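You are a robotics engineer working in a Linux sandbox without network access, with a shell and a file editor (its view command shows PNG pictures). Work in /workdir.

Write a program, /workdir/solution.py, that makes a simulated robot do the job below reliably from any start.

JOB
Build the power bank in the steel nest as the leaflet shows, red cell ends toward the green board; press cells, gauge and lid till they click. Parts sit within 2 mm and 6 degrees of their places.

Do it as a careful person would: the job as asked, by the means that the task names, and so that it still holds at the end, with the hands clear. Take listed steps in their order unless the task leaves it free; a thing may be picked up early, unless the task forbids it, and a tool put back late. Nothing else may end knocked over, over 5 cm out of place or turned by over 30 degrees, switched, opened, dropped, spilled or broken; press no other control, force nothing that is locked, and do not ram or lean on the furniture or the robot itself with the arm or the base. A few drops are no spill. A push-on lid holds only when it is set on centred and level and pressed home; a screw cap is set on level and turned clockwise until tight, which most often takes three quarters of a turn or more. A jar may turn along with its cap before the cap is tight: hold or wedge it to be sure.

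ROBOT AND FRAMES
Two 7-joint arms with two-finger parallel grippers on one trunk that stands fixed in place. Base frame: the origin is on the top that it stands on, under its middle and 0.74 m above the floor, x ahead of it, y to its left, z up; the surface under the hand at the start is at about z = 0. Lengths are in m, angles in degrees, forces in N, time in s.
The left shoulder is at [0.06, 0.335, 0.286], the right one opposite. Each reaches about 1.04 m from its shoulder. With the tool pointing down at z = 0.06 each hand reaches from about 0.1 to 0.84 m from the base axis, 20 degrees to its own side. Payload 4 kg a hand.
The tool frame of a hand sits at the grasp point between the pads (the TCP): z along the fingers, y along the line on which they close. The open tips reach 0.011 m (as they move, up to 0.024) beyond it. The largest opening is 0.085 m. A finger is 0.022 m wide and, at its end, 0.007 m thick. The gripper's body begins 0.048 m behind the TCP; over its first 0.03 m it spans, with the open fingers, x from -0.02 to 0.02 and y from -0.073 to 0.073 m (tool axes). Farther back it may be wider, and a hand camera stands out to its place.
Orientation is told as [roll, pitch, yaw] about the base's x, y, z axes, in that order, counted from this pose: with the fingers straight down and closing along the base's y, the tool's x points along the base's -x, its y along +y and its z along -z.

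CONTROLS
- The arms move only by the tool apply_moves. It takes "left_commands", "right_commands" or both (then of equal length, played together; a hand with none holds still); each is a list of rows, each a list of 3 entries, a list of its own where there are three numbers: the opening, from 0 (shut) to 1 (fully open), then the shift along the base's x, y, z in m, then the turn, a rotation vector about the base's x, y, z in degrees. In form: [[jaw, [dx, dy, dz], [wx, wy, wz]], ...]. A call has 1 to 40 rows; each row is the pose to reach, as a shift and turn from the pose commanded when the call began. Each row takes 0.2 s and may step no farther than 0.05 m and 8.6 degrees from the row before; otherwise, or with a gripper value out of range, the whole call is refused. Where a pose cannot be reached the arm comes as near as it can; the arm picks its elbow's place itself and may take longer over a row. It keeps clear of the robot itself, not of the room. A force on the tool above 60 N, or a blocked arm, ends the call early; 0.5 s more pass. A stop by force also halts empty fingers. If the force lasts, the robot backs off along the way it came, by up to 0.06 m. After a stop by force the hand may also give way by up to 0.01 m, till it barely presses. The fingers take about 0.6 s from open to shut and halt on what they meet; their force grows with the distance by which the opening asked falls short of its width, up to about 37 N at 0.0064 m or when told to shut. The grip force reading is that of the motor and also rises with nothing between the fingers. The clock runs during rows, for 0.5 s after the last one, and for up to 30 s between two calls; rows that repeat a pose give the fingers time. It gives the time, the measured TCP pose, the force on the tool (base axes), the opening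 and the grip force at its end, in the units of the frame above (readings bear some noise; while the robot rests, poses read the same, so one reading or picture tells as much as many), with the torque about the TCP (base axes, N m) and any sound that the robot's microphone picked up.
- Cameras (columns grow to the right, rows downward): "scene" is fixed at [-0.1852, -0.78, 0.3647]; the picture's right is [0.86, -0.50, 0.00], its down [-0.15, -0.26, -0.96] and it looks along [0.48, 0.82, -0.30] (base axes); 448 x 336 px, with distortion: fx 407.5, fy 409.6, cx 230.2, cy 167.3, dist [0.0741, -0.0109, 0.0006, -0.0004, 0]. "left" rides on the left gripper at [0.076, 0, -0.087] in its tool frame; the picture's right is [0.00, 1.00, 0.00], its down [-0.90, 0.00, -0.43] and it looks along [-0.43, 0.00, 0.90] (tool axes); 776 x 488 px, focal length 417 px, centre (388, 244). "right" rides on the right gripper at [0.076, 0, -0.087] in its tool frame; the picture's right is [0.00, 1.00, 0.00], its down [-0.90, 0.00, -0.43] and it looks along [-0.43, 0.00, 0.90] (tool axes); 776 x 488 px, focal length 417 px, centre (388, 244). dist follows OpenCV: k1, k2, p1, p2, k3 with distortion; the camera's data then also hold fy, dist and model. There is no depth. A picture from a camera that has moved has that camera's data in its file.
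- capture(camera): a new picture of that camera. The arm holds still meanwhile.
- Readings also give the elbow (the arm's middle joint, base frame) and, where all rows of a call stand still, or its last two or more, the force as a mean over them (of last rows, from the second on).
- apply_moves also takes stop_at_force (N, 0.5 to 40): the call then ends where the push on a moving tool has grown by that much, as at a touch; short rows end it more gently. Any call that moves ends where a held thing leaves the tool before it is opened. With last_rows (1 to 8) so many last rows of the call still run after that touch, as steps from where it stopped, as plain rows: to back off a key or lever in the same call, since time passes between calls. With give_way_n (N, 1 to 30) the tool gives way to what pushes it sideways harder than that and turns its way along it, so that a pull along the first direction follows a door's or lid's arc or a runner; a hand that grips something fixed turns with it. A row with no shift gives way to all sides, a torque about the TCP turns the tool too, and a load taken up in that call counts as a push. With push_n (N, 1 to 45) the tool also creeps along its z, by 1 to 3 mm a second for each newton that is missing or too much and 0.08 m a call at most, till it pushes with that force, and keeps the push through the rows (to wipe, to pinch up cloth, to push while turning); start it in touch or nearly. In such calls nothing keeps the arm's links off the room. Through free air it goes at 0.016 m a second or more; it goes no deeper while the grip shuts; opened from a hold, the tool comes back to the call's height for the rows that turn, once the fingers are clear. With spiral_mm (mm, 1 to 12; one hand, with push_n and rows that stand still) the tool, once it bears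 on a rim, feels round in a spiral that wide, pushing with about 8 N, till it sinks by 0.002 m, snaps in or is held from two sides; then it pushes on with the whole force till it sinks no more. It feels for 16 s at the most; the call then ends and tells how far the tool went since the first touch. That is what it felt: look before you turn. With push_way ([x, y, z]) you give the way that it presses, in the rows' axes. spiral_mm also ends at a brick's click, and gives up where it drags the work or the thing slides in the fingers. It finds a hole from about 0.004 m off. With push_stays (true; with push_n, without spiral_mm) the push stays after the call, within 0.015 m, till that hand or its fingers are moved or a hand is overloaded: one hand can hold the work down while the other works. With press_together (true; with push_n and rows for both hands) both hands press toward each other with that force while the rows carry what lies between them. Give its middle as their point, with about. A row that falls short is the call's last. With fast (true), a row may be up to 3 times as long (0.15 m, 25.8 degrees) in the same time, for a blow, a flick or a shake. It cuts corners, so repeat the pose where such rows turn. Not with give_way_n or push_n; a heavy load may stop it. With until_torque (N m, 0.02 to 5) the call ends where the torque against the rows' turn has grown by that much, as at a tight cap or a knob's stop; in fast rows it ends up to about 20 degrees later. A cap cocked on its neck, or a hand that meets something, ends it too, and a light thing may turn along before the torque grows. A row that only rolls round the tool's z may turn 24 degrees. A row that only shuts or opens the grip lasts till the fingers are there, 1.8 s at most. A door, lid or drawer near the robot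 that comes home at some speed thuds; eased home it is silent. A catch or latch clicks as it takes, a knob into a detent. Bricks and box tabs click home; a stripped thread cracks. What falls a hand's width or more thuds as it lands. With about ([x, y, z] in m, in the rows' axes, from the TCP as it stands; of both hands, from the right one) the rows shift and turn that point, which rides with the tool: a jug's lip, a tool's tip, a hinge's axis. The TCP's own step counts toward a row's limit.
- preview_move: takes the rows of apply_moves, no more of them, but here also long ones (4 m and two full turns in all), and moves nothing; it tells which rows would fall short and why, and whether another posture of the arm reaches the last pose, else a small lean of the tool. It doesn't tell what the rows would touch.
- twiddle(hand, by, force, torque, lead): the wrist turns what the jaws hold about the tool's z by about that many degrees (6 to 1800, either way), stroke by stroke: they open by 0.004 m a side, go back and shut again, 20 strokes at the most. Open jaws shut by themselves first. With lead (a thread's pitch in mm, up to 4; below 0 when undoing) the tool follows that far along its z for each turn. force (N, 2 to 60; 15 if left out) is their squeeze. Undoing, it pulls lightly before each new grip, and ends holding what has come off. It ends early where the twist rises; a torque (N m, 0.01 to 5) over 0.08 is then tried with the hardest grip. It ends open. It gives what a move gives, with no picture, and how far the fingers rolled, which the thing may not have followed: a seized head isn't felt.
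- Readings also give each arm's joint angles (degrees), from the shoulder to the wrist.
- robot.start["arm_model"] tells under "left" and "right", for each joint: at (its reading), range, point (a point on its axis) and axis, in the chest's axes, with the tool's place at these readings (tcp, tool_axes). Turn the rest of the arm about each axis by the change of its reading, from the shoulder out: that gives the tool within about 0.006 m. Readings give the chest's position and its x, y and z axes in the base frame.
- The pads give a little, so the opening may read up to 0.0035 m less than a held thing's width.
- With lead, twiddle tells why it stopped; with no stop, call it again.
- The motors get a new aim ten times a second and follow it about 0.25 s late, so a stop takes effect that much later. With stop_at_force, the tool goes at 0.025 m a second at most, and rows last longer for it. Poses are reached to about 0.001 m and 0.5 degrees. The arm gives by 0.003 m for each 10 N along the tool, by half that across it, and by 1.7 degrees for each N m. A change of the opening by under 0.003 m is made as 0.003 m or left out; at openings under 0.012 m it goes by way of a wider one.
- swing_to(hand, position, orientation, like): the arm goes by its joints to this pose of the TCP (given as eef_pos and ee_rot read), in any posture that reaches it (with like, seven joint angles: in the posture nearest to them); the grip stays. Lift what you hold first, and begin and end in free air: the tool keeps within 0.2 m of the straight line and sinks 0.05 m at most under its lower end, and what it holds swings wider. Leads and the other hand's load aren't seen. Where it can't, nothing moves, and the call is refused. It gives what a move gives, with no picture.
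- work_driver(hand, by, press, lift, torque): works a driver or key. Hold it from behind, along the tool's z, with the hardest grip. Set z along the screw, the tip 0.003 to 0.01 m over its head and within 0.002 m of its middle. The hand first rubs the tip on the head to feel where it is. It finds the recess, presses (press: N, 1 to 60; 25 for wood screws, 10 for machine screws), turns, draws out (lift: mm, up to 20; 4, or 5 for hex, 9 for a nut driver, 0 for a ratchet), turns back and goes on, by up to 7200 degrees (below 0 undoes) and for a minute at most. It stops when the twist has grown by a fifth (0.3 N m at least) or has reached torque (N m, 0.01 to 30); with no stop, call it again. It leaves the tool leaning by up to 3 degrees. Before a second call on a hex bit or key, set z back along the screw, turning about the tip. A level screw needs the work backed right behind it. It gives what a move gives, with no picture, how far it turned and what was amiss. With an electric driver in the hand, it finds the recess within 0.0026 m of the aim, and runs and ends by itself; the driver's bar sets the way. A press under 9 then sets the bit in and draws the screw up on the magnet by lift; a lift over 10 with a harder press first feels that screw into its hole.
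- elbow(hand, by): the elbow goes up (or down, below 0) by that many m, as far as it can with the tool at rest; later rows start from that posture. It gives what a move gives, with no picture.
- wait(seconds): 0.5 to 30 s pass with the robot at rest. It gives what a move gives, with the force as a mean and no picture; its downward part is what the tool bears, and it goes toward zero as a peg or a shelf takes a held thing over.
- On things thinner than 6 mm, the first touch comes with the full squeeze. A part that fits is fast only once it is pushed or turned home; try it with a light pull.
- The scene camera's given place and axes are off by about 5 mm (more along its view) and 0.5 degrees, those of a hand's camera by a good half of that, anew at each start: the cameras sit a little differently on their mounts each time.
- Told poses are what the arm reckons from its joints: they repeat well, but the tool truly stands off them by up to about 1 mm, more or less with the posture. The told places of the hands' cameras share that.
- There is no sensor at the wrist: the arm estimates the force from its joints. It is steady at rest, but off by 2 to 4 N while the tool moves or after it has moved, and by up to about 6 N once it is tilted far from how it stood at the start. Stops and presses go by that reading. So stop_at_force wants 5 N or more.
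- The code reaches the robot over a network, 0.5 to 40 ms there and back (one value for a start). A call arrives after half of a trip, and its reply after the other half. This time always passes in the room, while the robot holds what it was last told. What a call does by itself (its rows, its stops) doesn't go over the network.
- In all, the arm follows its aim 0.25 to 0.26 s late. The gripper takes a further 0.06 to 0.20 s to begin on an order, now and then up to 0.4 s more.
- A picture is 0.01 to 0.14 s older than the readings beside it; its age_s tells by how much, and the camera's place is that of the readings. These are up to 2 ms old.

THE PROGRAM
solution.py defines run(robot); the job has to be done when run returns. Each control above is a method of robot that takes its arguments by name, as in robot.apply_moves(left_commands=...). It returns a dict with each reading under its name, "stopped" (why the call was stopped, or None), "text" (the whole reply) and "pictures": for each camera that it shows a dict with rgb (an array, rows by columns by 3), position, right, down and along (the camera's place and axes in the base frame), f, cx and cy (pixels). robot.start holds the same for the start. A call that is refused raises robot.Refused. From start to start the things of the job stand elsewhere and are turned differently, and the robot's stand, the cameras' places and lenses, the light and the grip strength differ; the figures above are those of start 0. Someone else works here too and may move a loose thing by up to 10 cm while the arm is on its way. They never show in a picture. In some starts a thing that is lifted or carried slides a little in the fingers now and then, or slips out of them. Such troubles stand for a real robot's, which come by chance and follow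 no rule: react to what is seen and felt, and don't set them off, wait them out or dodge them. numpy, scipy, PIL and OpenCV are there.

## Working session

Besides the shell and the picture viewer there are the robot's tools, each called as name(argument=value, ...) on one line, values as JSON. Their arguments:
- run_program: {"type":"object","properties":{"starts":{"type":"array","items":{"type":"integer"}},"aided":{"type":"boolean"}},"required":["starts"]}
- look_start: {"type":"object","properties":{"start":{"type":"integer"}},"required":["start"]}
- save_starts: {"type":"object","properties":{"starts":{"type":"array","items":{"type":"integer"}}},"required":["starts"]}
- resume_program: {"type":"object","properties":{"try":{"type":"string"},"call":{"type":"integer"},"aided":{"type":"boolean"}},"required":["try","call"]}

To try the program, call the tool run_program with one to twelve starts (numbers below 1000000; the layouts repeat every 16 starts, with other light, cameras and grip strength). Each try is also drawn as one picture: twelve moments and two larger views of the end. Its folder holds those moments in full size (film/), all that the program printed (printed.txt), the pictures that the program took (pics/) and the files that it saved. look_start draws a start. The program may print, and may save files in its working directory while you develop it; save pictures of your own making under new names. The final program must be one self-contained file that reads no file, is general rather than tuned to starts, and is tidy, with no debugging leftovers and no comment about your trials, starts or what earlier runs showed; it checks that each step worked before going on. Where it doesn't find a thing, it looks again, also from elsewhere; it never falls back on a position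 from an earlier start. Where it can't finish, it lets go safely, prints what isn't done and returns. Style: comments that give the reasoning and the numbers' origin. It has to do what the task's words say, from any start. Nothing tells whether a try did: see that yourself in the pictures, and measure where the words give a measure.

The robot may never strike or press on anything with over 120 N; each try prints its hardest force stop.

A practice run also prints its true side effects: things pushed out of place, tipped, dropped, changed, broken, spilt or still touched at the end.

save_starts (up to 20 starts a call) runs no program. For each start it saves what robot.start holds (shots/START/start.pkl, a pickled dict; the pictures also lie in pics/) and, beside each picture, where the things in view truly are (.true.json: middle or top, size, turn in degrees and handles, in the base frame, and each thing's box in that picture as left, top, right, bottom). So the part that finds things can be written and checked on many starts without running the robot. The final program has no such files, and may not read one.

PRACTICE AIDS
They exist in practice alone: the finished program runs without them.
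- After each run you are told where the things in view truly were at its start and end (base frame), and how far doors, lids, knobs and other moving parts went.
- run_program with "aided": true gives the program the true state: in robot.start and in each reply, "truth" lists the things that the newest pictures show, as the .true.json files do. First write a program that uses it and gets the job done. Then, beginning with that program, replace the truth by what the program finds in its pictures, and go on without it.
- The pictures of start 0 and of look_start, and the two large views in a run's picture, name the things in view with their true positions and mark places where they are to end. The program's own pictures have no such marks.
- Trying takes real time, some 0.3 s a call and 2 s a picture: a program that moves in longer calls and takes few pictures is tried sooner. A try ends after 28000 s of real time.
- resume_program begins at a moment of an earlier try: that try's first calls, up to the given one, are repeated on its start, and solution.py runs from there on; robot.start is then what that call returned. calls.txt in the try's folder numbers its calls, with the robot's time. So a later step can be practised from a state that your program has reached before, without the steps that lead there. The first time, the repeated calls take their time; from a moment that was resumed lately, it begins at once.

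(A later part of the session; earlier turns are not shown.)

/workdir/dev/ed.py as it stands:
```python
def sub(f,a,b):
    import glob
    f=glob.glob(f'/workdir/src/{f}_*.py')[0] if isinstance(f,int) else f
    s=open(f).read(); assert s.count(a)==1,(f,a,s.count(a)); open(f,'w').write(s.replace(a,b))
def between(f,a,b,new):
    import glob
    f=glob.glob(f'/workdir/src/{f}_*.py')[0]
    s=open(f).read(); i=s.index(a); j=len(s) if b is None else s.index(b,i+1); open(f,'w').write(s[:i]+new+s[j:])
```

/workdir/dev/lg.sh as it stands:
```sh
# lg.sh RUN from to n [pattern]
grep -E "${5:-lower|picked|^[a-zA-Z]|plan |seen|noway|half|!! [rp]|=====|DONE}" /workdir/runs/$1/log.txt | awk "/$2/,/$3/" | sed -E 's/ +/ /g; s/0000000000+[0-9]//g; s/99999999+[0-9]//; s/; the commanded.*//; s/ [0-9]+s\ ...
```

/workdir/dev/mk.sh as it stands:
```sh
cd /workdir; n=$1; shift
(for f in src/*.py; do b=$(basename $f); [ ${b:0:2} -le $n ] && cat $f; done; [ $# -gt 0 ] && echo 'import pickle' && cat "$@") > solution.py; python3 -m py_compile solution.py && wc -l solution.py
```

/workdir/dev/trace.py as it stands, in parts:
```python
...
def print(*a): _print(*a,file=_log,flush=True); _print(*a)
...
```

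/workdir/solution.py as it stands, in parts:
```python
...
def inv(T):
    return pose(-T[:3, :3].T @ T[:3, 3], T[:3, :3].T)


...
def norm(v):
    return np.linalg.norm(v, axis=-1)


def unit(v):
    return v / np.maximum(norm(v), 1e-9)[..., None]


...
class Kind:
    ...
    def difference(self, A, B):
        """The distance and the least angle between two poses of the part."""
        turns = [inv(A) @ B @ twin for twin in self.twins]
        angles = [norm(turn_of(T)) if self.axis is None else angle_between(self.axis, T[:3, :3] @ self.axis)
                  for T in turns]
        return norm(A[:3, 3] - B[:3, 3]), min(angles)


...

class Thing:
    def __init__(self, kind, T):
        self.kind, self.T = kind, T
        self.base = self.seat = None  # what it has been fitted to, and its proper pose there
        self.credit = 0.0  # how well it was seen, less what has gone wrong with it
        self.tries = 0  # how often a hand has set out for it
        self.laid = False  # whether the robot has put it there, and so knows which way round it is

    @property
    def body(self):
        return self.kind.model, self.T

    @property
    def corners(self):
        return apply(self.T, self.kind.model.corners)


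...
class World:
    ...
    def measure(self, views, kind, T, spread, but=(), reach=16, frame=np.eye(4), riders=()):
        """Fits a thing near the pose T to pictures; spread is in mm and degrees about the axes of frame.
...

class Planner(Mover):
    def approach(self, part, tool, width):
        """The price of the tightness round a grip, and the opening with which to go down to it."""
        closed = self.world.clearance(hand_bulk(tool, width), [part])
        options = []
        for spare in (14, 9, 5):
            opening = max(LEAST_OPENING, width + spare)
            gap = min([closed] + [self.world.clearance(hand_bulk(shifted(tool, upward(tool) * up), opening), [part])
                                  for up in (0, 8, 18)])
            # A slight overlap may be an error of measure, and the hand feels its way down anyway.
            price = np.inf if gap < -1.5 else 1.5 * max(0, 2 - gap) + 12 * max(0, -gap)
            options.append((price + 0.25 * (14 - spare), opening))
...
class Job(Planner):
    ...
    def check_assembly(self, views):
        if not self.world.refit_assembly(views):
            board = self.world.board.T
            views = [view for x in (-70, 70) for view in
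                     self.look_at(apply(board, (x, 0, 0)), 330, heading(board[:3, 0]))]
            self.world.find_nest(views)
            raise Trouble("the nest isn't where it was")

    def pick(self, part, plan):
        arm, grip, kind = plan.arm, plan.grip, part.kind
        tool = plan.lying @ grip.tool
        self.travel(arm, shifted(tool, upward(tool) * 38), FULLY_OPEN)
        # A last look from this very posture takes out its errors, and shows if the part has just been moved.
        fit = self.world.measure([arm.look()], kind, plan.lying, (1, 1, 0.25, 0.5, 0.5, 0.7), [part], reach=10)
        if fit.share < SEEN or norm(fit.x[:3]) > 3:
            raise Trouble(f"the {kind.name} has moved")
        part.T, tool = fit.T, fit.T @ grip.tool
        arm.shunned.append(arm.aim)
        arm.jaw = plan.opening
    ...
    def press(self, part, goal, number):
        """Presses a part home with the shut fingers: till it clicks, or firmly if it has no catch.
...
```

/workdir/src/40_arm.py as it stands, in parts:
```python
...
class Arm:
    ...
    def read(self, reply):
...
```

run_program(starts=[48,49,50,52,53,54], aided=true)

```text
start 48: the program ran to its end; ended at 1096 s after 691 calls; force stops 0; side effects: none; picture: runs/042_start48/film.png
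truly, at the start (base frame, m): power bank shell middle [0.411, -0.064, 0.016], turned -90.0 degrees; black contact plate middle [0.412, -0.183, 0.017], turned -78.0 degrees; yellow contact plate middle [0.462, -0.262, 0.009], turned -178.0 degrees; red contact plate middle [0.433, -0.316, 0.017], turned -23.0 degrees; charger board middle [0.258, -0.229, 0.02], turned 0.0 degrees; round cell middle [0.441, 0.144, 0.017], turned -113.0 degrees; round cell middle [0.322, 0.149, 0.017], turned -119.0 degrees; round cell middle [0.409, 0.072, 0.017], turned 9.0 degrees; round cell middle [0.19, 0.217, 0.009], turned 1.0 degrees; power bank lid middle [0.166, 0.025, 0.014], turned 96.0 degrees; power bank leaflet middle [0.58, -0.037, 0.133], turned -89.0 degrees; assembly nest middle [0.305, -0.064, 0.015], turned -90.0 degrees; battery job board middle [0.313, -0.064, 0.008], turned -90.0 degrees
truly, at the end (base frame, m): power bank shell middle [0.306, -0.064, 0.024], turned -90.0 degrees; push button middle [0.318, -0.131, 0.035], turned 170.0 degrees; charge gauge middle [0.299, -0.131, 0.033], turned -90.0 degrees; power bank lid middle [0.306, -0.064, 0.033], turned -90.0 degrees; assembly nest middle [0.305, -0.064, 0.015], turned -90.0 degrees; battery job board middle [0.313, -0.064, 0.008], turned -90.0 degrees; power bank leaflet middle [0.58, -0.037, 0.133], turned -89.0 degrees
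black plate: stopped (right hand): the held thing left the tool; the commanded pose is now the measured one
gauge: the gauge isn't where it was
The power bank is built.

start 49: the program ran to its end; ended at 1171 s after 728 calls; force stops 0; side effects: none; picture: runs/042_start49/film.png
truly, at the start (base frame, m): power bank shell middle [0.411, -0.064, 0.016], turned -90.0 degrees; black contact plate middle [0.404, -0.187, 0.017], turned -54.0 degrees; yellow contact plate middle [0.347, -0.232, 0.017], turned -156.0 degrees; red contact plate middle [0.367, -0.339, 0.008], turned -103.0 degrees; charger board middle [0.258, -0.229, 0.02], turned 0.0 degrees; push button middle [0.204, -0.237, 0.014], turned 24.0 degrees; round cell middle [0.433, 0.116, 0.017], turned -105.0 degrees; round cell middle [0.349, 0.131, 0.017], turned 90.0 degrees; round cell middle [0.289, 0.131, 0.017], turned 90.0 degrees; round cell middle [0.371, 0.22, 0.014], turned 102.0 degrees; charge gauge middle [0.288, -0.299, 0.02], turned -90.0 degrees; power bank leaflet middle [0.576, -0.084, 0.133], turned -91.0 degrees; assembly nest middle [0.305, -0.064, 0.015], turned -90.0 degrees; battery job board middle [0.313, -0.064, 0.008], turned -90.0 degrees
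truly, at the end (base frame, m): power bank shell middle [0.306, -0.064, 0.024], turned -90.0 degrees; charger board middle [0.305, -0.139, 0.032], turned -90.0 degrees; push button middle [0.317, -0.131, 0.035], turned 18.0 degrees; charge gauge middle [0.298, -0.131, 0.033], turned -90.0 degrees; power bank lid middle [0.306, -0.064, 0.033], turned -90.0 degrees; assembly nest middle [0.305, -0.064, 0.015], turned -90.0 degrees; battery job board middle [0.313, -0.064, 0.008], turned -90.0 degrees; power bank leaflet middle [0.576, -0.084, 0.133], turned -91.0 degrees
red plate: the right arm has no clear way
charger board: the charger board stopped 4.8 mm above its seat
The power bank is built.

start 50: the program ran to its end; ended at 961 s after 617 calls; force stops 0; side effects: none; picture: runs/042_start50/film.png
truly, at the start (base frame, m): power bank shell middle [0.411, -0.064, 0.016], turned -90.0 degrees; black contact plate middle [0.413, -0.198, 0.017], turned 96.0 degrees; yellow contact plate middle [0.392, 0.076, 0.017], turned -42.0 degrees; red contact plate middle [0.208, -0.239, 0.017], turned -175.0 degrees; charger board middle [0.258, -0.229, 0.02], turned 0.0 degrees; push button middle [0.249, -0.292, 0.014], turned 81.0 degrees; round cell middle [0.437, 0.136, 0.017], turned 25.0 degrees; round cell middle [0.349, 0.131, 0.017], turned 90.0 degrees; round cell middle [0.289, 0.131, 0.017], turned 90.0 degrees; charge gauge middle [0.288, -0.299, 0.02], turned -90.0 degrees; power bank lid middle [0.208, -0.064, 0.014], turned -90.0 degrees; power bank leaflet middle [0.58, -0.064, 0.133], turned -90.0 degrees; assembly nest middle [0.305, -0.064, 0.015], turned -90.0 degrees; battery job board middle [0.313, -0.064, 0.008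], turned -90.0 degrees
truly, at the end (base frame, m): power bank shell middle [0.306, -0.064, 0.024], turned -90.0 degrees; push button middle [0.318, -0.131, 0.035], turned -97.0 degrees; charge gauge middle [0.299, -0.13, 0.033], turned -89.0 degrees; power bank lid middle [0.306, -0.064, 0.033], turned -90.0 degrees; assembly nest middle [0.305, -0.064, 0.015], turned -90.0 degrees; battery job board middle [0.313, -0.064, 0.008], turned -90.0 degrees; power bank leaflet middle [0.58, -0.064, 0.133], turned -90.0 degrees
The power bank is built.

start 52: the program ran to its end; ended at 1433 s after 848 calls; force stops 0; side effects: none; picture: runs/042_start52/film.png
truly, at the start (base frame, m): power bank shell middle [0.411, -0.064, 0.016], turned -90.0 degrees; black contact plate middle [0.44, -0.263, 0.017], turned -116.0 degrees; yellow contact plate middle [0.346, -0.225, 0.017], turned 171.0 degrees; red contact plate middle [0.367, -0.339, 0.008], turned 79.0 degrees; charger board middle [0.258, -0.229, 0.02], turned 0.0 degrees; push button middle [0.177, -0.212, 0.014], turned 49.0 degrees; round cell middle [0.378, 0.153, 0.017], turned -76.0 degrees; round cell middle [0.433, 0.062, 0.017], turned 174.0 degrees; round cell middle [0.329, 0.076, 0.017], turned 7.0 degrees; round cell middle [0.301, 0.271, 0.009], turned 136.0 degrees; charge gauge middle [0.288, -0.299, 0.02], turned -90.0 degrees; power bank leaflet middle [0.58, -0.064, 0.133], turned -90.0 degrees; assembly nest middle [0.305, -0.064, 0.015], turned -90.0 degrees; battery job board middle [0.313, -0.064, 0.008], turned -90.0 degrees
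truly, at the end (base frame, m): power bank shell middle [0.306, -0.064, 0.024], turned -90.0 degrees; push button middle [0.318, -0.131, 0.035], turned -100.0 degrees; charge gauge middle [0.298, -0.131, 0.033], turned -90.0 degrees; power bank lid middle [0.306, -0.064, 0.033], turned -90.0 degrees; assembly nest middle [0.306, -0.064, 0.015], turned -90.0 degrees; battery job board middle [0.313, -0.064, 0.008], turned -90.0 degrees; power bank leaflet middle [0.58, -0.064, 0.133], turned -90.0 degrees
red plate: the fingers met something on their way down to the red plate
red plate: the right arm has no clear way
charger board: the charger board isn't where it was
charger board: the charger board isn't where it was
button: the button isn't where it was
button: stopped in row 3 (left hand): the held thing left the tool; the commanded pose is now the measured one
button: the left arm has no clear way
button: the left arm has no clear way
The power bank is built.

start 53: the program ran to its end; ended at 1167 s after 726 calls; force stops 0; side effects: none; picture: runs/042_start53/film.png
truly, at the start (base frame, m): power bank shell middle [0.411, -0.064, 0.016], turned -90.0 degrees; black contact plate middle [0.409, -0.197, 0.017], turned 70.0 degrees; yellow contact plate middle [0.331, -0.239, 0.017], turned -164.0 degrees; red contact plate middle [0.447, -0.344, 0.002], turned -94.0 degrees; charger board middle [0.258, -0.229, 0.02], turned 0.0 degrees; push button middle [0.358, -0.3, 0.014], turned -99.0 degrees; round cell middle [0.443, 0.09, 0.017], turned 122.0 degrees; round cell middle [0.349, 0.131, 0.017], turned 90.0 degrees; round cell middle [0.289, 0.131, 0.017], turned 90.0 degrees; round cell middle [0.307, 0.189, 0.017],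 turned 3.0 degrees; charge gauge middle [0.288, -0.299, 0.02], turned -90.0 degrees; power bank lid middle [0.16, -0.193, 0.013], turned 101.0 degrees; power bank leaflet middle [0.58, -0.064, 0.133], turned -90.0 degrees; assembly nest middle [0.305, -0.064, 0.015], turned -90.0 degrees; battery job board middle [0.313, -0.064, 0.008], turned -90.0 degrees
truly, at the end (base frame, m): power bank shell middle [0.306, -0.064, 0.024], turned -90.0 degrees; charger board middle [0.306, -0.138, 0.032], turned -90.0 degrees; push button middle [0.318, -0.131, 0.035], turned -82.0 degrees; charge gauge middle [0.299, -0.131, 0.033], turned -90.0 degrees; power bank lid middle [0.306, -0.064, 0.033], turned -90.0 degrees; assembly nest middle [0.305, -0.064, 0.015], turned -90.0 degrees; battery job board middle [0.313, -0.064, 0.008], turned -90.0 degrees; power bank leaflet middle [0.58, -0.064, 0.133], turned -90.0 degrees
red plate: stopped in row 7 (right hand): the held thing left the tool; the commanded pose is now the measured one
cell: stopped in row 5 (right hand): the held thing left the tool; the commanded pose is now the measured one
gauge: the gauge isn't where it was
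button: the fingers didn't close on the button
The power bank is built.

start 54: the program ran to its end; ended at 1068 s after 617 calls; force stops 0; side effects: none; picture: runs/042_start54/film.png
truly, at the start (base frame, m): power bank shell middle [0.387, 0.088, 0.016], turned -135.0 degrees; black contact plate middle [0.267, -0.006, 0.017], turned -135.0 degrees; red contact plate middle [0.241, -0.138, 0.014], turned 36.0 degrees; charger board middle [0.162, 0.08, 0.02], turned -45.0 degrees; push button middle [0.19, -0.114, 0.006], turned 175.0 degrees; round cell middle [0.495, 0.177, 0.017], turned -85.0 degrees; round cell middle [0.481, 0.27, 0.017], turned 45.0 degrees; round cell middle [0.438, 0.313, 0.017], turned 45.0 degrees; round cell middle [0.294, 0.334, 0.017], turned -175.0 degrees; power bank lid middle [0.177, 0.214, 0.014], turned -135.0 degrees; power bank leaflet middle [0.496, -0.04, 0.133], turned -134.0 degrees; assembly nest middle [0.312, 0.163, 0.015], turned -135.0 degrees; battery job board middle [0.317, 0.158, 0.008], turned -135.0 degrees
truly, at the end (base frame, m): power bank shell middle [0.312, 0.163, 0.024], turned -135.0 degrees; black contact plate middle [0.375, 0.226, 0.026], turned -135.0 degrees; yellow contact plate middle [0.325, 0.176, 0.026], turned 45.0 degrees; red contact plate middle [0.275, 0.126, 0.026], turned -135.0 degrees; charger board middle [0.26, 0.111, 0.032], turned -135.0 degrees; push button middle [0.274, 0.108, 0.035], turned -86.0 degrees; round cell middle [0.308, 0.143, 0.027], turned -135.0 degrees; round cell middle [0.357, 0.193, 0.027], turned -135.0 degrees; round cell middle [0.342, 0.209, 0.027], turned -135.0 degrees; round cell middle [0.292, 0.159, 0.027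], turned -135.0 degrees; charge gauge middle [0.261, 0.122, 0.033], turned -135.0 degrees; power bank lid middle [0.312, 0.163, 0.033], turned -135.0 degrees; assembly nest middle [0.312, 0.163, 0.015], turned -135.0 degrees; battery job board middle [0.318, 0.158, 0.008], turned -135.0 degrees; power bank leaflet middle [0.496, -0.04, 0.133], turned -134.0 degrees
The power bank is built.
```

```bash
cd /workdir; bash dev/lg.sh 042_start52 '===== charger' 'DONE charger' 24 "picked|^[a-zA-Z]|plan |seen|fits|=====|DONE"; bash dev/lg.sh 042_start52 '===== button' 'DONE button' 30 "picked|^[a-zA-Z]|plan |seen|fits|=====|DONE|noway"; bash dev/lg.sh 042_start53 '===== button' 'DONE button' 24 "picked|^[a-zA-Z]|plan |seen|lower|=====|DONE|noway|last"; ls runs/042_start52 | grep -E "state|noway" | tr '\n' ' '
```

```text
[548 v77] ===== charger board
[554 v79] fits 1 []
[554 v79] fits 10 []
charger board: the charger board isn't where it was
[566 v83] fits 1 []
[566 v83] fits 8 []
charger board: the charger board isn't where it was
[578 v87] fits 1 [(535, 0.42, 0)]
[578 v87] fits 12 [(535, 0.42, 0), (535, 0.42, 0), (534, 0.42, 0)]
[578 v87] seen charger board at [ 258.3 -229. 16.2]  right true-est [-0.3 0. -0.2] yaw 0.0 tilt 0
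[578 v87] plan left w 29.66 pen 0 open 43.66 yaw -180 tilt 0 stage None
[592 v88] picked 29.6 0.4
[611 v91] fits 1 [(959, 0.64, 0)]
[611 v91] fits 8 [(958, 0.64, 1), (956, 0.64, 1), (218, 0.55, 180), (210, 0.52, 180), (201, 0.45, 180)]
[611 v91] seen charger board at [ 306.3 -136.9 28.1]  left true-est [-0.3 -0.1 -0. ] yaw -90.0 tilt 0
[611 v91] DONE charger board
[668 v99] ===== button
[674 v101] fits 1 []
[674 v101] fits 10 []
button: the button isn't where it was
[686 v104] fits 1 [(210, 0.83, 1)]
[686 v104] fits 10 [(210, 0.83, 1), (204, 0.82, 1), (67, 0.41, 86), (61, 0.38, 82), (61, 0.38, 95)]
[686 v104] seen button at [ 197. -280.1 14.1]  left true-est [-0. 0.1 -0.1] yaw 45.0 tilt 0
[686 v104] plan left w 10 pen 0 open 24 yaw -145 tilt 0 stage None
[699 v105] picked 9.6 1.0
button: stopped in row 3 (left hand): the held thing left the tool
[709 v108] fits 1 [(219, 0.86, 90)]
[709 v108] fits 12 [(221, 0.86, 89), (219, 0.86, 89), (109, 0.51, 16), (96, 0.47, 13)]
[709 v108] seen button at [ 224.3 -326.1 13.6]  left true-est [-0.3 0.1 -0.6] yaw 31.0 tilt 90
[709 v108] plan left w 10 G pen 2.9 open 24 yaw -60 tilt 35 stage [213.35 -63.5 14.58]
[731 v109] picked 9.9 5.9
[731 v109] noway left [231. -74. 50.] False
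button: the left arm has no clear way
[731 v109] noway left [393. -24. 50.] False
button: the left arm has no clear way
[756 v112] fits 1 [(200, 0.82, 1)]
[756 v112] fits 10 [(206, 0.82, 1), (203, 0.82, 1), (70, 0.41, 78), (69, 0.41, 81), (68, 0.4, 93)]
[756 v112] seen button at [213.4 -43.5 14.3]  left true-est [-0.4 -0.5 -0.3] yaw 50.0 tilt 180
[756 v112] plan left w 10 pen 0 open 24 yaw -30 tilt 0 stage None
[768 v113] picked 9.9 -3.3
[787 v116] fits 1 [(98, 0.66, 1)]
[787 v116] fits 18 [(97, 0.65, 2), (97, 0.65, 1), (96, 0.65, 2), (52, 0.4, 89), (52, 0.43, 87)]
[787 v116] seen button at [ 318.1 -130.6 35.5]  left true-est [-0.1 -0.4 -0.5] yaw -100.0 tilt 180
[787 v116] DONE button
[602 v89] ===== button
[608 v91] seen button at [ 357.4 -300.4 14. ]  left true-est [ 0.6 0.4 -0. ] yaw -99.0 tilt 0
[608 v91] plan left w 10 pen 0 open 24 yaw -200 tilt 0 stage None
[611 v92] last look 0.78 [-0.25 -0.21 -0.02 0.05 0.13 -0. ]
[618 v92] lower {f5, s5} short 0.17 F [ 0.5 -0.9 -0.5] snap
button: the fingers didn't close on the button
[627 v94] seen button at [ 316.4 -234.1 14. ]  left true-est [0.6 0.1 0. ] yaw -103.0 tilt 0
[627 v94] plan left w 10 pen 0 open 24 yaw -200 tilt 0 stage None
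[630 v95] last look 0.79 [-0.08 0.04 -0.01 0.05 0.09 -0. ]
[638 v95] lower {f5, s5} short 0.47 F [ 2.2 -0.6 0.5] snap
[640 v95] picked 9.9 1.1
[651 v96] lower {f4} short -0.24 F [ 0.9 -0.2 0.4] 
[659 v98] seen button at [ 316.5 -130.7 35.2]  left true-est [ 0.5 0.7 -0.2] yaw -82.0 tilt 0
[659 v98] DONE button
noway0236.pkl noway0731.pkl state0023.pkl state0060.pkl state0123.pkl state0164.pkl state0324.pkl state0383.pkl state0437.pkl state0495.pkl state0548.pkl state0611.pkl state0668.pkl state0787.pkl 
```

```bash
cd /workdir; cat > /tmp/b.py <<'E'
import glob,re,collections,numpy as np
S=collections.defaultdict(list); LL=collections.defaultdict(list); LD=collections.defaultdict(list); R=collections.defaultdict(list); TR=collections.Counter()
for f in sorted(glob.glob('/workdir/runs/0[34]*/log.txt')):
    if re.search('03[78]|04[01]',f): continue
    L=open(f).read().split('\n'); fits=[]; kind=None; run=f.split('/')[3]
    for i,l in enumerate(L):
        m=re.search(r'===== (.*)',l)
        if m: kind=m.group(1)
        if ' fits ' in l: fits=(fits+[eval(l[l.index('[',5):])])[-2:]
        if 'seen' in l and fits:
            best=max(fits[0]+fits[-1]); seated='DONE' in L[i+1]
            S[kind,seated].append((best[1],run))
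        m=re.search(r'last look (\S+)',l)
        if m: LL[kind].append((float(m.group(1)),run))
        m=re.search(r'load 8 (\S+)',l)
        if m: LD[kind].append((float(m.group(1)),run))
        m=re.search(r'ref (nest) (\S+)',l)
        if m: R[kind].append((float(m.group(2)),run))
for name,D in (('review',S),('last',LL),('load',LD),('nest',R)):
    for k,v in sorted(D.items()):
        v.sort(); print(name,k,len(v),'med',v[len(v)//2][0],'low',[a for a,b in v[:5]],v[0][1])
E
python3 /tmp/b.py
```

```text
review ('black plate', False) 98 med 0.64 low [0.32, 0.35, 0.35, 0.37, 0.37] 039_start57
review ('black plate', True) 33 med 0.62 low [0.36, 0.54, 0.55, 0.58, 0.58] 039_start57
review ('button', False) 48 med 0.77 low [0.57, 0.61, 0.66, 0.67, 0.67] 030_start10
review ('button', True) 29 med 0.62 low [0.52, 0.54, 0.56, 0.57, 0.57] 042_start48
review ('cell', False) 248 med 0.77 low [0.62, 0.62, 0.64, 0.65, 0.65] 030_start9
review ('cell', True) 117 med 0.79 low [0.65, 0.67, 0.68, 0.69, 0.7] 030_start3
review ('charger board', False) 36 med 0.48 low [0.4, 0.41, 0.41, 0.42, 0.42] 039_start42
review ('charger board', True) 29 med 0.62 low [0.53, 0.55, 0.55, 0.56, 0.56] 030_start9
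review ('gauge', False) 59 med 0.7 low [0.45, 0.57, 0.57, 0.58, 0.59] 030_start10
review ('gauge', True) 29 med 0.72 low [0.56, 0.58, 0.62, 0.63, 0.63] 034_start27
review ('lid', False) 60 med 0.9 low [0.63, 0.67, 0.67, 0.69, 0.73] 035_start29
review ('lid', True) 29 med 0.79 low [0.67, 0.68, 0.68, 0.68, 0.7] 039_start39
review ('red plate', False) 157 med 0.8 low [0.59, 0.59, 0.61, 0.63, 0.63] 031_start9
review ('red plate', True) 33 med 0.7 low [0.66, 0.66, 0.66, 0.66, 0.67] 030_start9
review ('shell', False) 37 med 0.82 low [0.62, 0.67, 0.72, 0.75, 0.75] 042_start53
review ('shell', True) 33 med 0.67 low [0.42, 0.61, 0.61, 0.63, 0.63] 039_start57
review ('yellow plate', False) 46 med 0.74 low [0.62, 0.64, 0.65, 0.66, 0.67] 034_start16
review ('yellow plate', True) 33 med 0.68 low [0.58, 0.62, 0.62, 0.63, 0.64] 030_start9
last black plate 67 med 0.55 low [0.35, 0.37, 0.38, 0.41, 0.41] 036_start25
last button 46 med 0.74 low [0.47, 0.5, 0.55, 0.55, 0.56] 034_start24
last cell 127 med 0.72 low [0.0, 0.0, 0.59, 0.59, 0.6] 034_start16
last charger board 36 med 0.51 low [0.39, 0.4, 0.4, 0.4, 0.41] 030_start3
last gauge 30 med 0.79 low [0.09, 0.64, 0.67, 0.67, 0.7] 030_start10
last lid 30 med 0.94 low [0.9, 0.91, 0.91, 0.92, 0.92] 034_start16
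last red plate 91 med 0.75 low [0.52, 0.53, 0.54, 0.54, 0.55] 039_start42
last shell 36 med 0.87 low [0.07, 0.16, 0.78, 0.78, 0.79] 039_start42
last yellow plate 45 med 0.65 low [0.48, 0.49, 0.52, 0.53, 0.54] 030_start10
load black plate 61 med 0.51 low [0.3, 0.35, 0.36, 0.37, 0.38] 039_start42
load button 42 med 0.53 low [0.34, 0.35, 0.35, 0.36, 0.37] 039_start35
load cell 142 med 0.54 low [0.41, 0.42, 0.43, 0.46, 0.46] 030_start4
load charger board 39 med 0.49 low [0.26, 0.37, 0.39, 0.39, 0.4] 035_start38
load gauge 29 med 0.6 low [0.42, 0.49, 0.5, 0.52, 0.52] 035_start23
load lid 32 med 0.73 low [0.47, 0.51, 0.64, 0.66, 0.66] 035_start23
load red plate 73 med 0.57 low [0.3, 0.31, 0.31, 0.32, 0.33] 030_start5
load shell 35 med 0.85 low [0.79, 0.79, 0.81, 0.81, 0.81] 039_start57
load yellow plate 47 med 0.42 low [0.3, 0.3, 0.3, 0.31, 0.33] 030_start10Traceback (most recent call last):
  File "/tmp/b.py", line 20, in <module>
    for k,v in sorted(D.items()):
               ~~~~~~^^^^^^^^^^^
TypeError: '<' not supported between instances of 'str' and 'NoneType'
```

```bash
cd /workdir; bash dev/mk.sh 99; sed -n '/^ATTEMPTS/,/def check_assembly/p' solution.py; sed -n '/    def install/,$p' solution.py; grep -nE "open\(|pickle|truth|import os|TODO|start [0-9]|earlier run" solution.py
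```

```text
1916 solution.py
ATTEMPTS = 24  # rounds for each part: three to fit, press and check it, two for each turning over, and spares
LIGHT_TOUCH = 2.4  # N: a lag of 1.1 mm, more than the joints' sticking makes up in one short step
FIRM_PRESS = 22.0  # N, for a part without a catch; a plate that is wedged in its slot takes about 12 N
FULL_PRESS = 49.0  # N; a catch takes up to 45 N, and calls are stopped at 60 N
# Where a part that stopped short of its seat is tried next: about the play that it has there, in mm.
FEEL_ROUND = [(0, 0), (0, 0), (0.7, 0), (-0.7, 0), (0, 0.7), (0, -0.7)]


class Job(Planner):
    def __init__(self, robot):
        super().__init__(robot)
        self.last_seen = None  # where to begin a search
        self.steps_done = 0

    def find(self, kind, goal):
        """A loose part of this kind: one that lies at the goal already, or else the likeliest.

        The table is searched if none is known, or if three tries at each have failed: it may be a shadow.
        """
        views = itertools.chain(self.survey(self.last_seen), self.survey())
        while all(t.tries == 3 for t in self.world.loose([kind])) and (view := next(views, None)):
            self.world.notice(view, kind)
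        if not self.world.loose([kind]):
            raise DeadEnd(f"no {kind.name} is to be seen")
        return max(self.world.loose([kind]), key=lambda t: t.credit + (norm((t.T - goal)[:3, 3]) < 8))

    def inspect(self, part):
        """Measures a part and what is round it in two close pictures, taken 90 mm apart."""
        self.last_seen = part.T[:3, 3]
        views = self.look_at(part.T[:3, 3], 145 + part.kind.model.high.max(), asides=(-45, 45))
        if not views:
            self.world.things.remove(part)
            raise Trouble(f"no camera gets near the {part.kind.name}")
        if norm((part.T - self.world.nest.T)[:3, 3]) < 100:
            self.check_assembly(views)
        self.world.review(views, part)

    def check_assembly(self, views):
    def install(self, kind, base, seat):
        """Gets one part into its seat. Each round starts from what is seen, so it also mends what went wrong."""
        misses, felt, clicked = 0, [], False
        for _ in range(ATTEMPTS):
            try:
                if self.active.load is None:
                    if misses and kind is CELL:  # one that has slipped may lie in the seat, in the way of the others
                        self.world.expect(kind, base.T @ seat)
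                    misses = 0
                    part = self.find(kind, base.T @ seat)
                    self.inspect(part)
                    goal = base.T @ seat
                    off, angle = (inv(goal) @ part.T)[:3, 3], kind.difference(part.T, goal)[1]
                    aside, high = norm(off[:2]), abs(off[2])
                    close = aside < 2.5 and high < 8 and angle < 12
                    # The job allows 2 mm and 6 degrees; the rest is kept for the errors of measure.
                    home = aside < 1.5 and high < (1.4 if felt or kind.top is None else 0.8) and angle < 4.5
                    home |= close and min(felt, default=9) < 1.0 and (clicked or aside < 2 and angle < 6)
                    # A catch that has taken in silence can only be told by its yielding no more.
                    if home and (clicked or len(felt) >= 3 or not kind.clicks):
                        part.base, part.seat, part.T = base, seat, goal
                        return
                    if close and kind.top is not None and len(felt) < (6 if clicked else 3):
                        felt.append(self.press(part, goal, len(felt)))
                        clicked |= "snap" in self.active.heard
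                        continue
                    if close and clicked:
                        break
                    part.credit, part.tries = 0.5, part.tries + 1  # if this one can't be had, another may
                    plan = self.plan(part, goal)
                    if plan is None:
                        self.forgive()
                        self.nudge(part)
                        continue
                    self.pick(part, plan)
                    felt, clicked = [], False
                    if plan.stage is not None:
                        self.put_down(plan.stage)
                        continue
                if self.active.load.rest is not None or misses >= len(FEEL_ROUND):
                    self.put_down()
                    continue
                misses += 1
                self.insert(base, seat, misses - 1)
                clicked = "snap" in self.active.heard
            except Trouble as trouble:
                print(f"{kind.name}: {trouble}")
                arm = self.active
                if arm.load is not None and not arm.holds():
                    arm.load, self.last_seen = None, arm.tool[:3, 3]
        raise DeadEnd(f"the {kind.name} couldn't be fitted")

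    def steps(self):
        """The leaflet's order: (kind, the kind that it is fitted to, its pose there)."""
        yield SHELL, NEST, pose(Z * 8)
        for colour, x in SLOTS.items():
            yield PLATES[colour], SHELL, pose((x, 0, FLOOR + PLATE_HALF_HEIGHT))
        for ends, y in itertools.product((("black", "yellow"), ("yellow", "red")), (LANE, -LANE)):
            yield CELL, SHELL, pose((np.mean([SLOTS[end] for end in ends]), y, FLOOR + CELL_RADIUS - 0.2))
        yield CHARGER, SHELL, pose((74, 0, 11.7))
        yield GAUGE, CHARGER, pose((*SOCKET_AT, 1.6))
        yield BUTTON, CHARGER, pose((*RING_AT, 1.6 + BUTTON_HALF_HEIGHT))
        yield LID, SHELL, pose(Z * RIM)

    def look_round(self):
        """Finds the board, the nest and the leaflet, and afresh the parts that six pictures of the board show."""
        for _ in range(3):
            try:
                if self.world.nest is None:
                    self.find_workplace()
                views = list(itertools.islice(self.survey(), 6))
                self.world.refit_board(views)
                self.world.forget_parts(views)
                for view in views:
                    self.world.notice(view)
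                return
            except Trouble as trouble:
                print(f"looking round: {trouble}")
        raise DeadEnd("the workplace wasn't found")

    def steps_left(self):
        return list(enumerate(self.steps()))[sum(t.base is not None for t in self.world.things):]

    def build(self):
        self.look_round()
        for number, (kind, base_kind, seat) in self.steps_left():
            base = next(t for t in self.world.assembly() if t.kind is base_kind)
            if 0 < number < self.steps_done:  # it may have stayed in the shell while that was out of the nest
                self.world.expect(kind, base.T @ seat)
            self.last_seen = None
            self.forgive()
            self.install(kind, base, seat)
            self.steps_done = max(self.steps_done, number + 1)

    def set_down_here(self):
        """Lowers the load till it rests on whatever is under it, and lets it go."""
        arm = self.active
        arm.lower(shifted(arm.aim, -Z * (lowest_of(self.bulk(arm, arm.aim)) + 5)), force=3)
        self.let_go(arm, arm.tool @ arm.load.T)

    def stand_clear(self):
        """Puts down what is still held and lifts the hand off the work."""
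        arm = self.active
        for release in (self.put_down, self.put_down, self.set_down_here):
            try:
                if arm.holds():
                    release()
                arm.load = None
                return arm.move(shifted(arm.aim, Z * max(0, 160 - arm.aim[2, 3])), step=25)
            except Trouble as trouble:
                print(f"standing clear: {trouble}")


def run(robot):
    """After a dead end the job is taken up once more, with a fresh look at all the loose parts."""
    job = Job(robot)
    for _ in range(2):
        try:
            job.build()
            return print("The power bank is built.")
        except (DeadEnd, ValueError) as reason:  # a picture with nothing to fit to can upset the numerics
            print(f"Stopped because {reason}.")
        finally:
            job.stand_clear()
    print("Not fitted:", ", ".join(kind.name for _, (kind, _, _) in job.steps_left()))
820:        """The fingers take 0.6 s and may start 0.6 s late, so they get six rows."""
```

```bash
cd /workdir; cat > /tmp/e.py <<'E'
exec(open('/workdir/dev/ed.py').read())
between(80,"                    off, angle = (inv(goal)","                        part.base, part.seat, part.T = base, seat, goal",'''                    close, home = judge(part, goal, felt, clicked)
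                    if home:
''')
sub(80,'''        """Gets one part into its seat. Each round starts from what is seen, so it also mends what went wrong."""
''','''        """Gets one part into its seat. Each round starts from what is seen, so it also mends what went wrong.

        misses counts the tries to fit the part in one grip; felt lists how high it felt in each press.
        """
''')
sub(80,'''class Job(Planner):
''','''def judge(part, goal, felt, clicked):
    """Whether a part is close enough to its seat to be pressed, and whether it is home there.

    The job allows 2 mm and 6 degrees; some of that is kept for the errors of measure. A part that
    looks even a little high is pressed first, as a touch tells its height better than a picture.
    """
    kind = part.kind
    off, angle = (inv(goal) @ part.T)[:3, 3], kind.difference(part.T, goal)[1]
    aside, high = norm(off[:2]), abs(off[2])
    close = aside < 2.5 and high < 8 and angle < 12
    looks_right = aside < 1.5 and high < (1.4 if felt or kind.top is None else 0.8) and angle < 4.5
    feels_right = close and min(felt, default=9) < 1.0 and (clicked or (aside < 2 and angle < 6))
    # A catch that has taken in silence can only be told by its yielding no more in three full presses.
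    return close, (looks_right or feels_right) and (clicked or len(felt) >= 3 or not kind.clicks)


class Job(Planner):
    """Picks, fits, presses and checks the parts, one after the other."""

''')
sub(70,'''class Planner(Mover):
''','''class Planner(Mover):
    """Chooses the arm and the grip for a part; prices only rank the choices, and have no unit."""

''')
sub(25,'''class Thing:
''','''class Thing:
    """One thing on the table, and what is known of it."""

''')
sub(80,'''    def check_assembly(self, views):
''','''    def check_assembly(self, views):
        """Measures the assembly in these pictures, and looks for the nest from higher up if it isn't there."""
''')
sub(80,'''    def pick(self, part, plan):
''','''    def pick(self, part, plan):
        """Feels its way down round a part, closes on it, checks the width and lifts it."""
''')
E
python3 /tmp/e.py; awk 'length>120{print FILENAME": "FNR": "length}' src/*.py; bash dev/mk.sh 99; cp solution.py final_v1.py
```

```text
1937 solution.py
```

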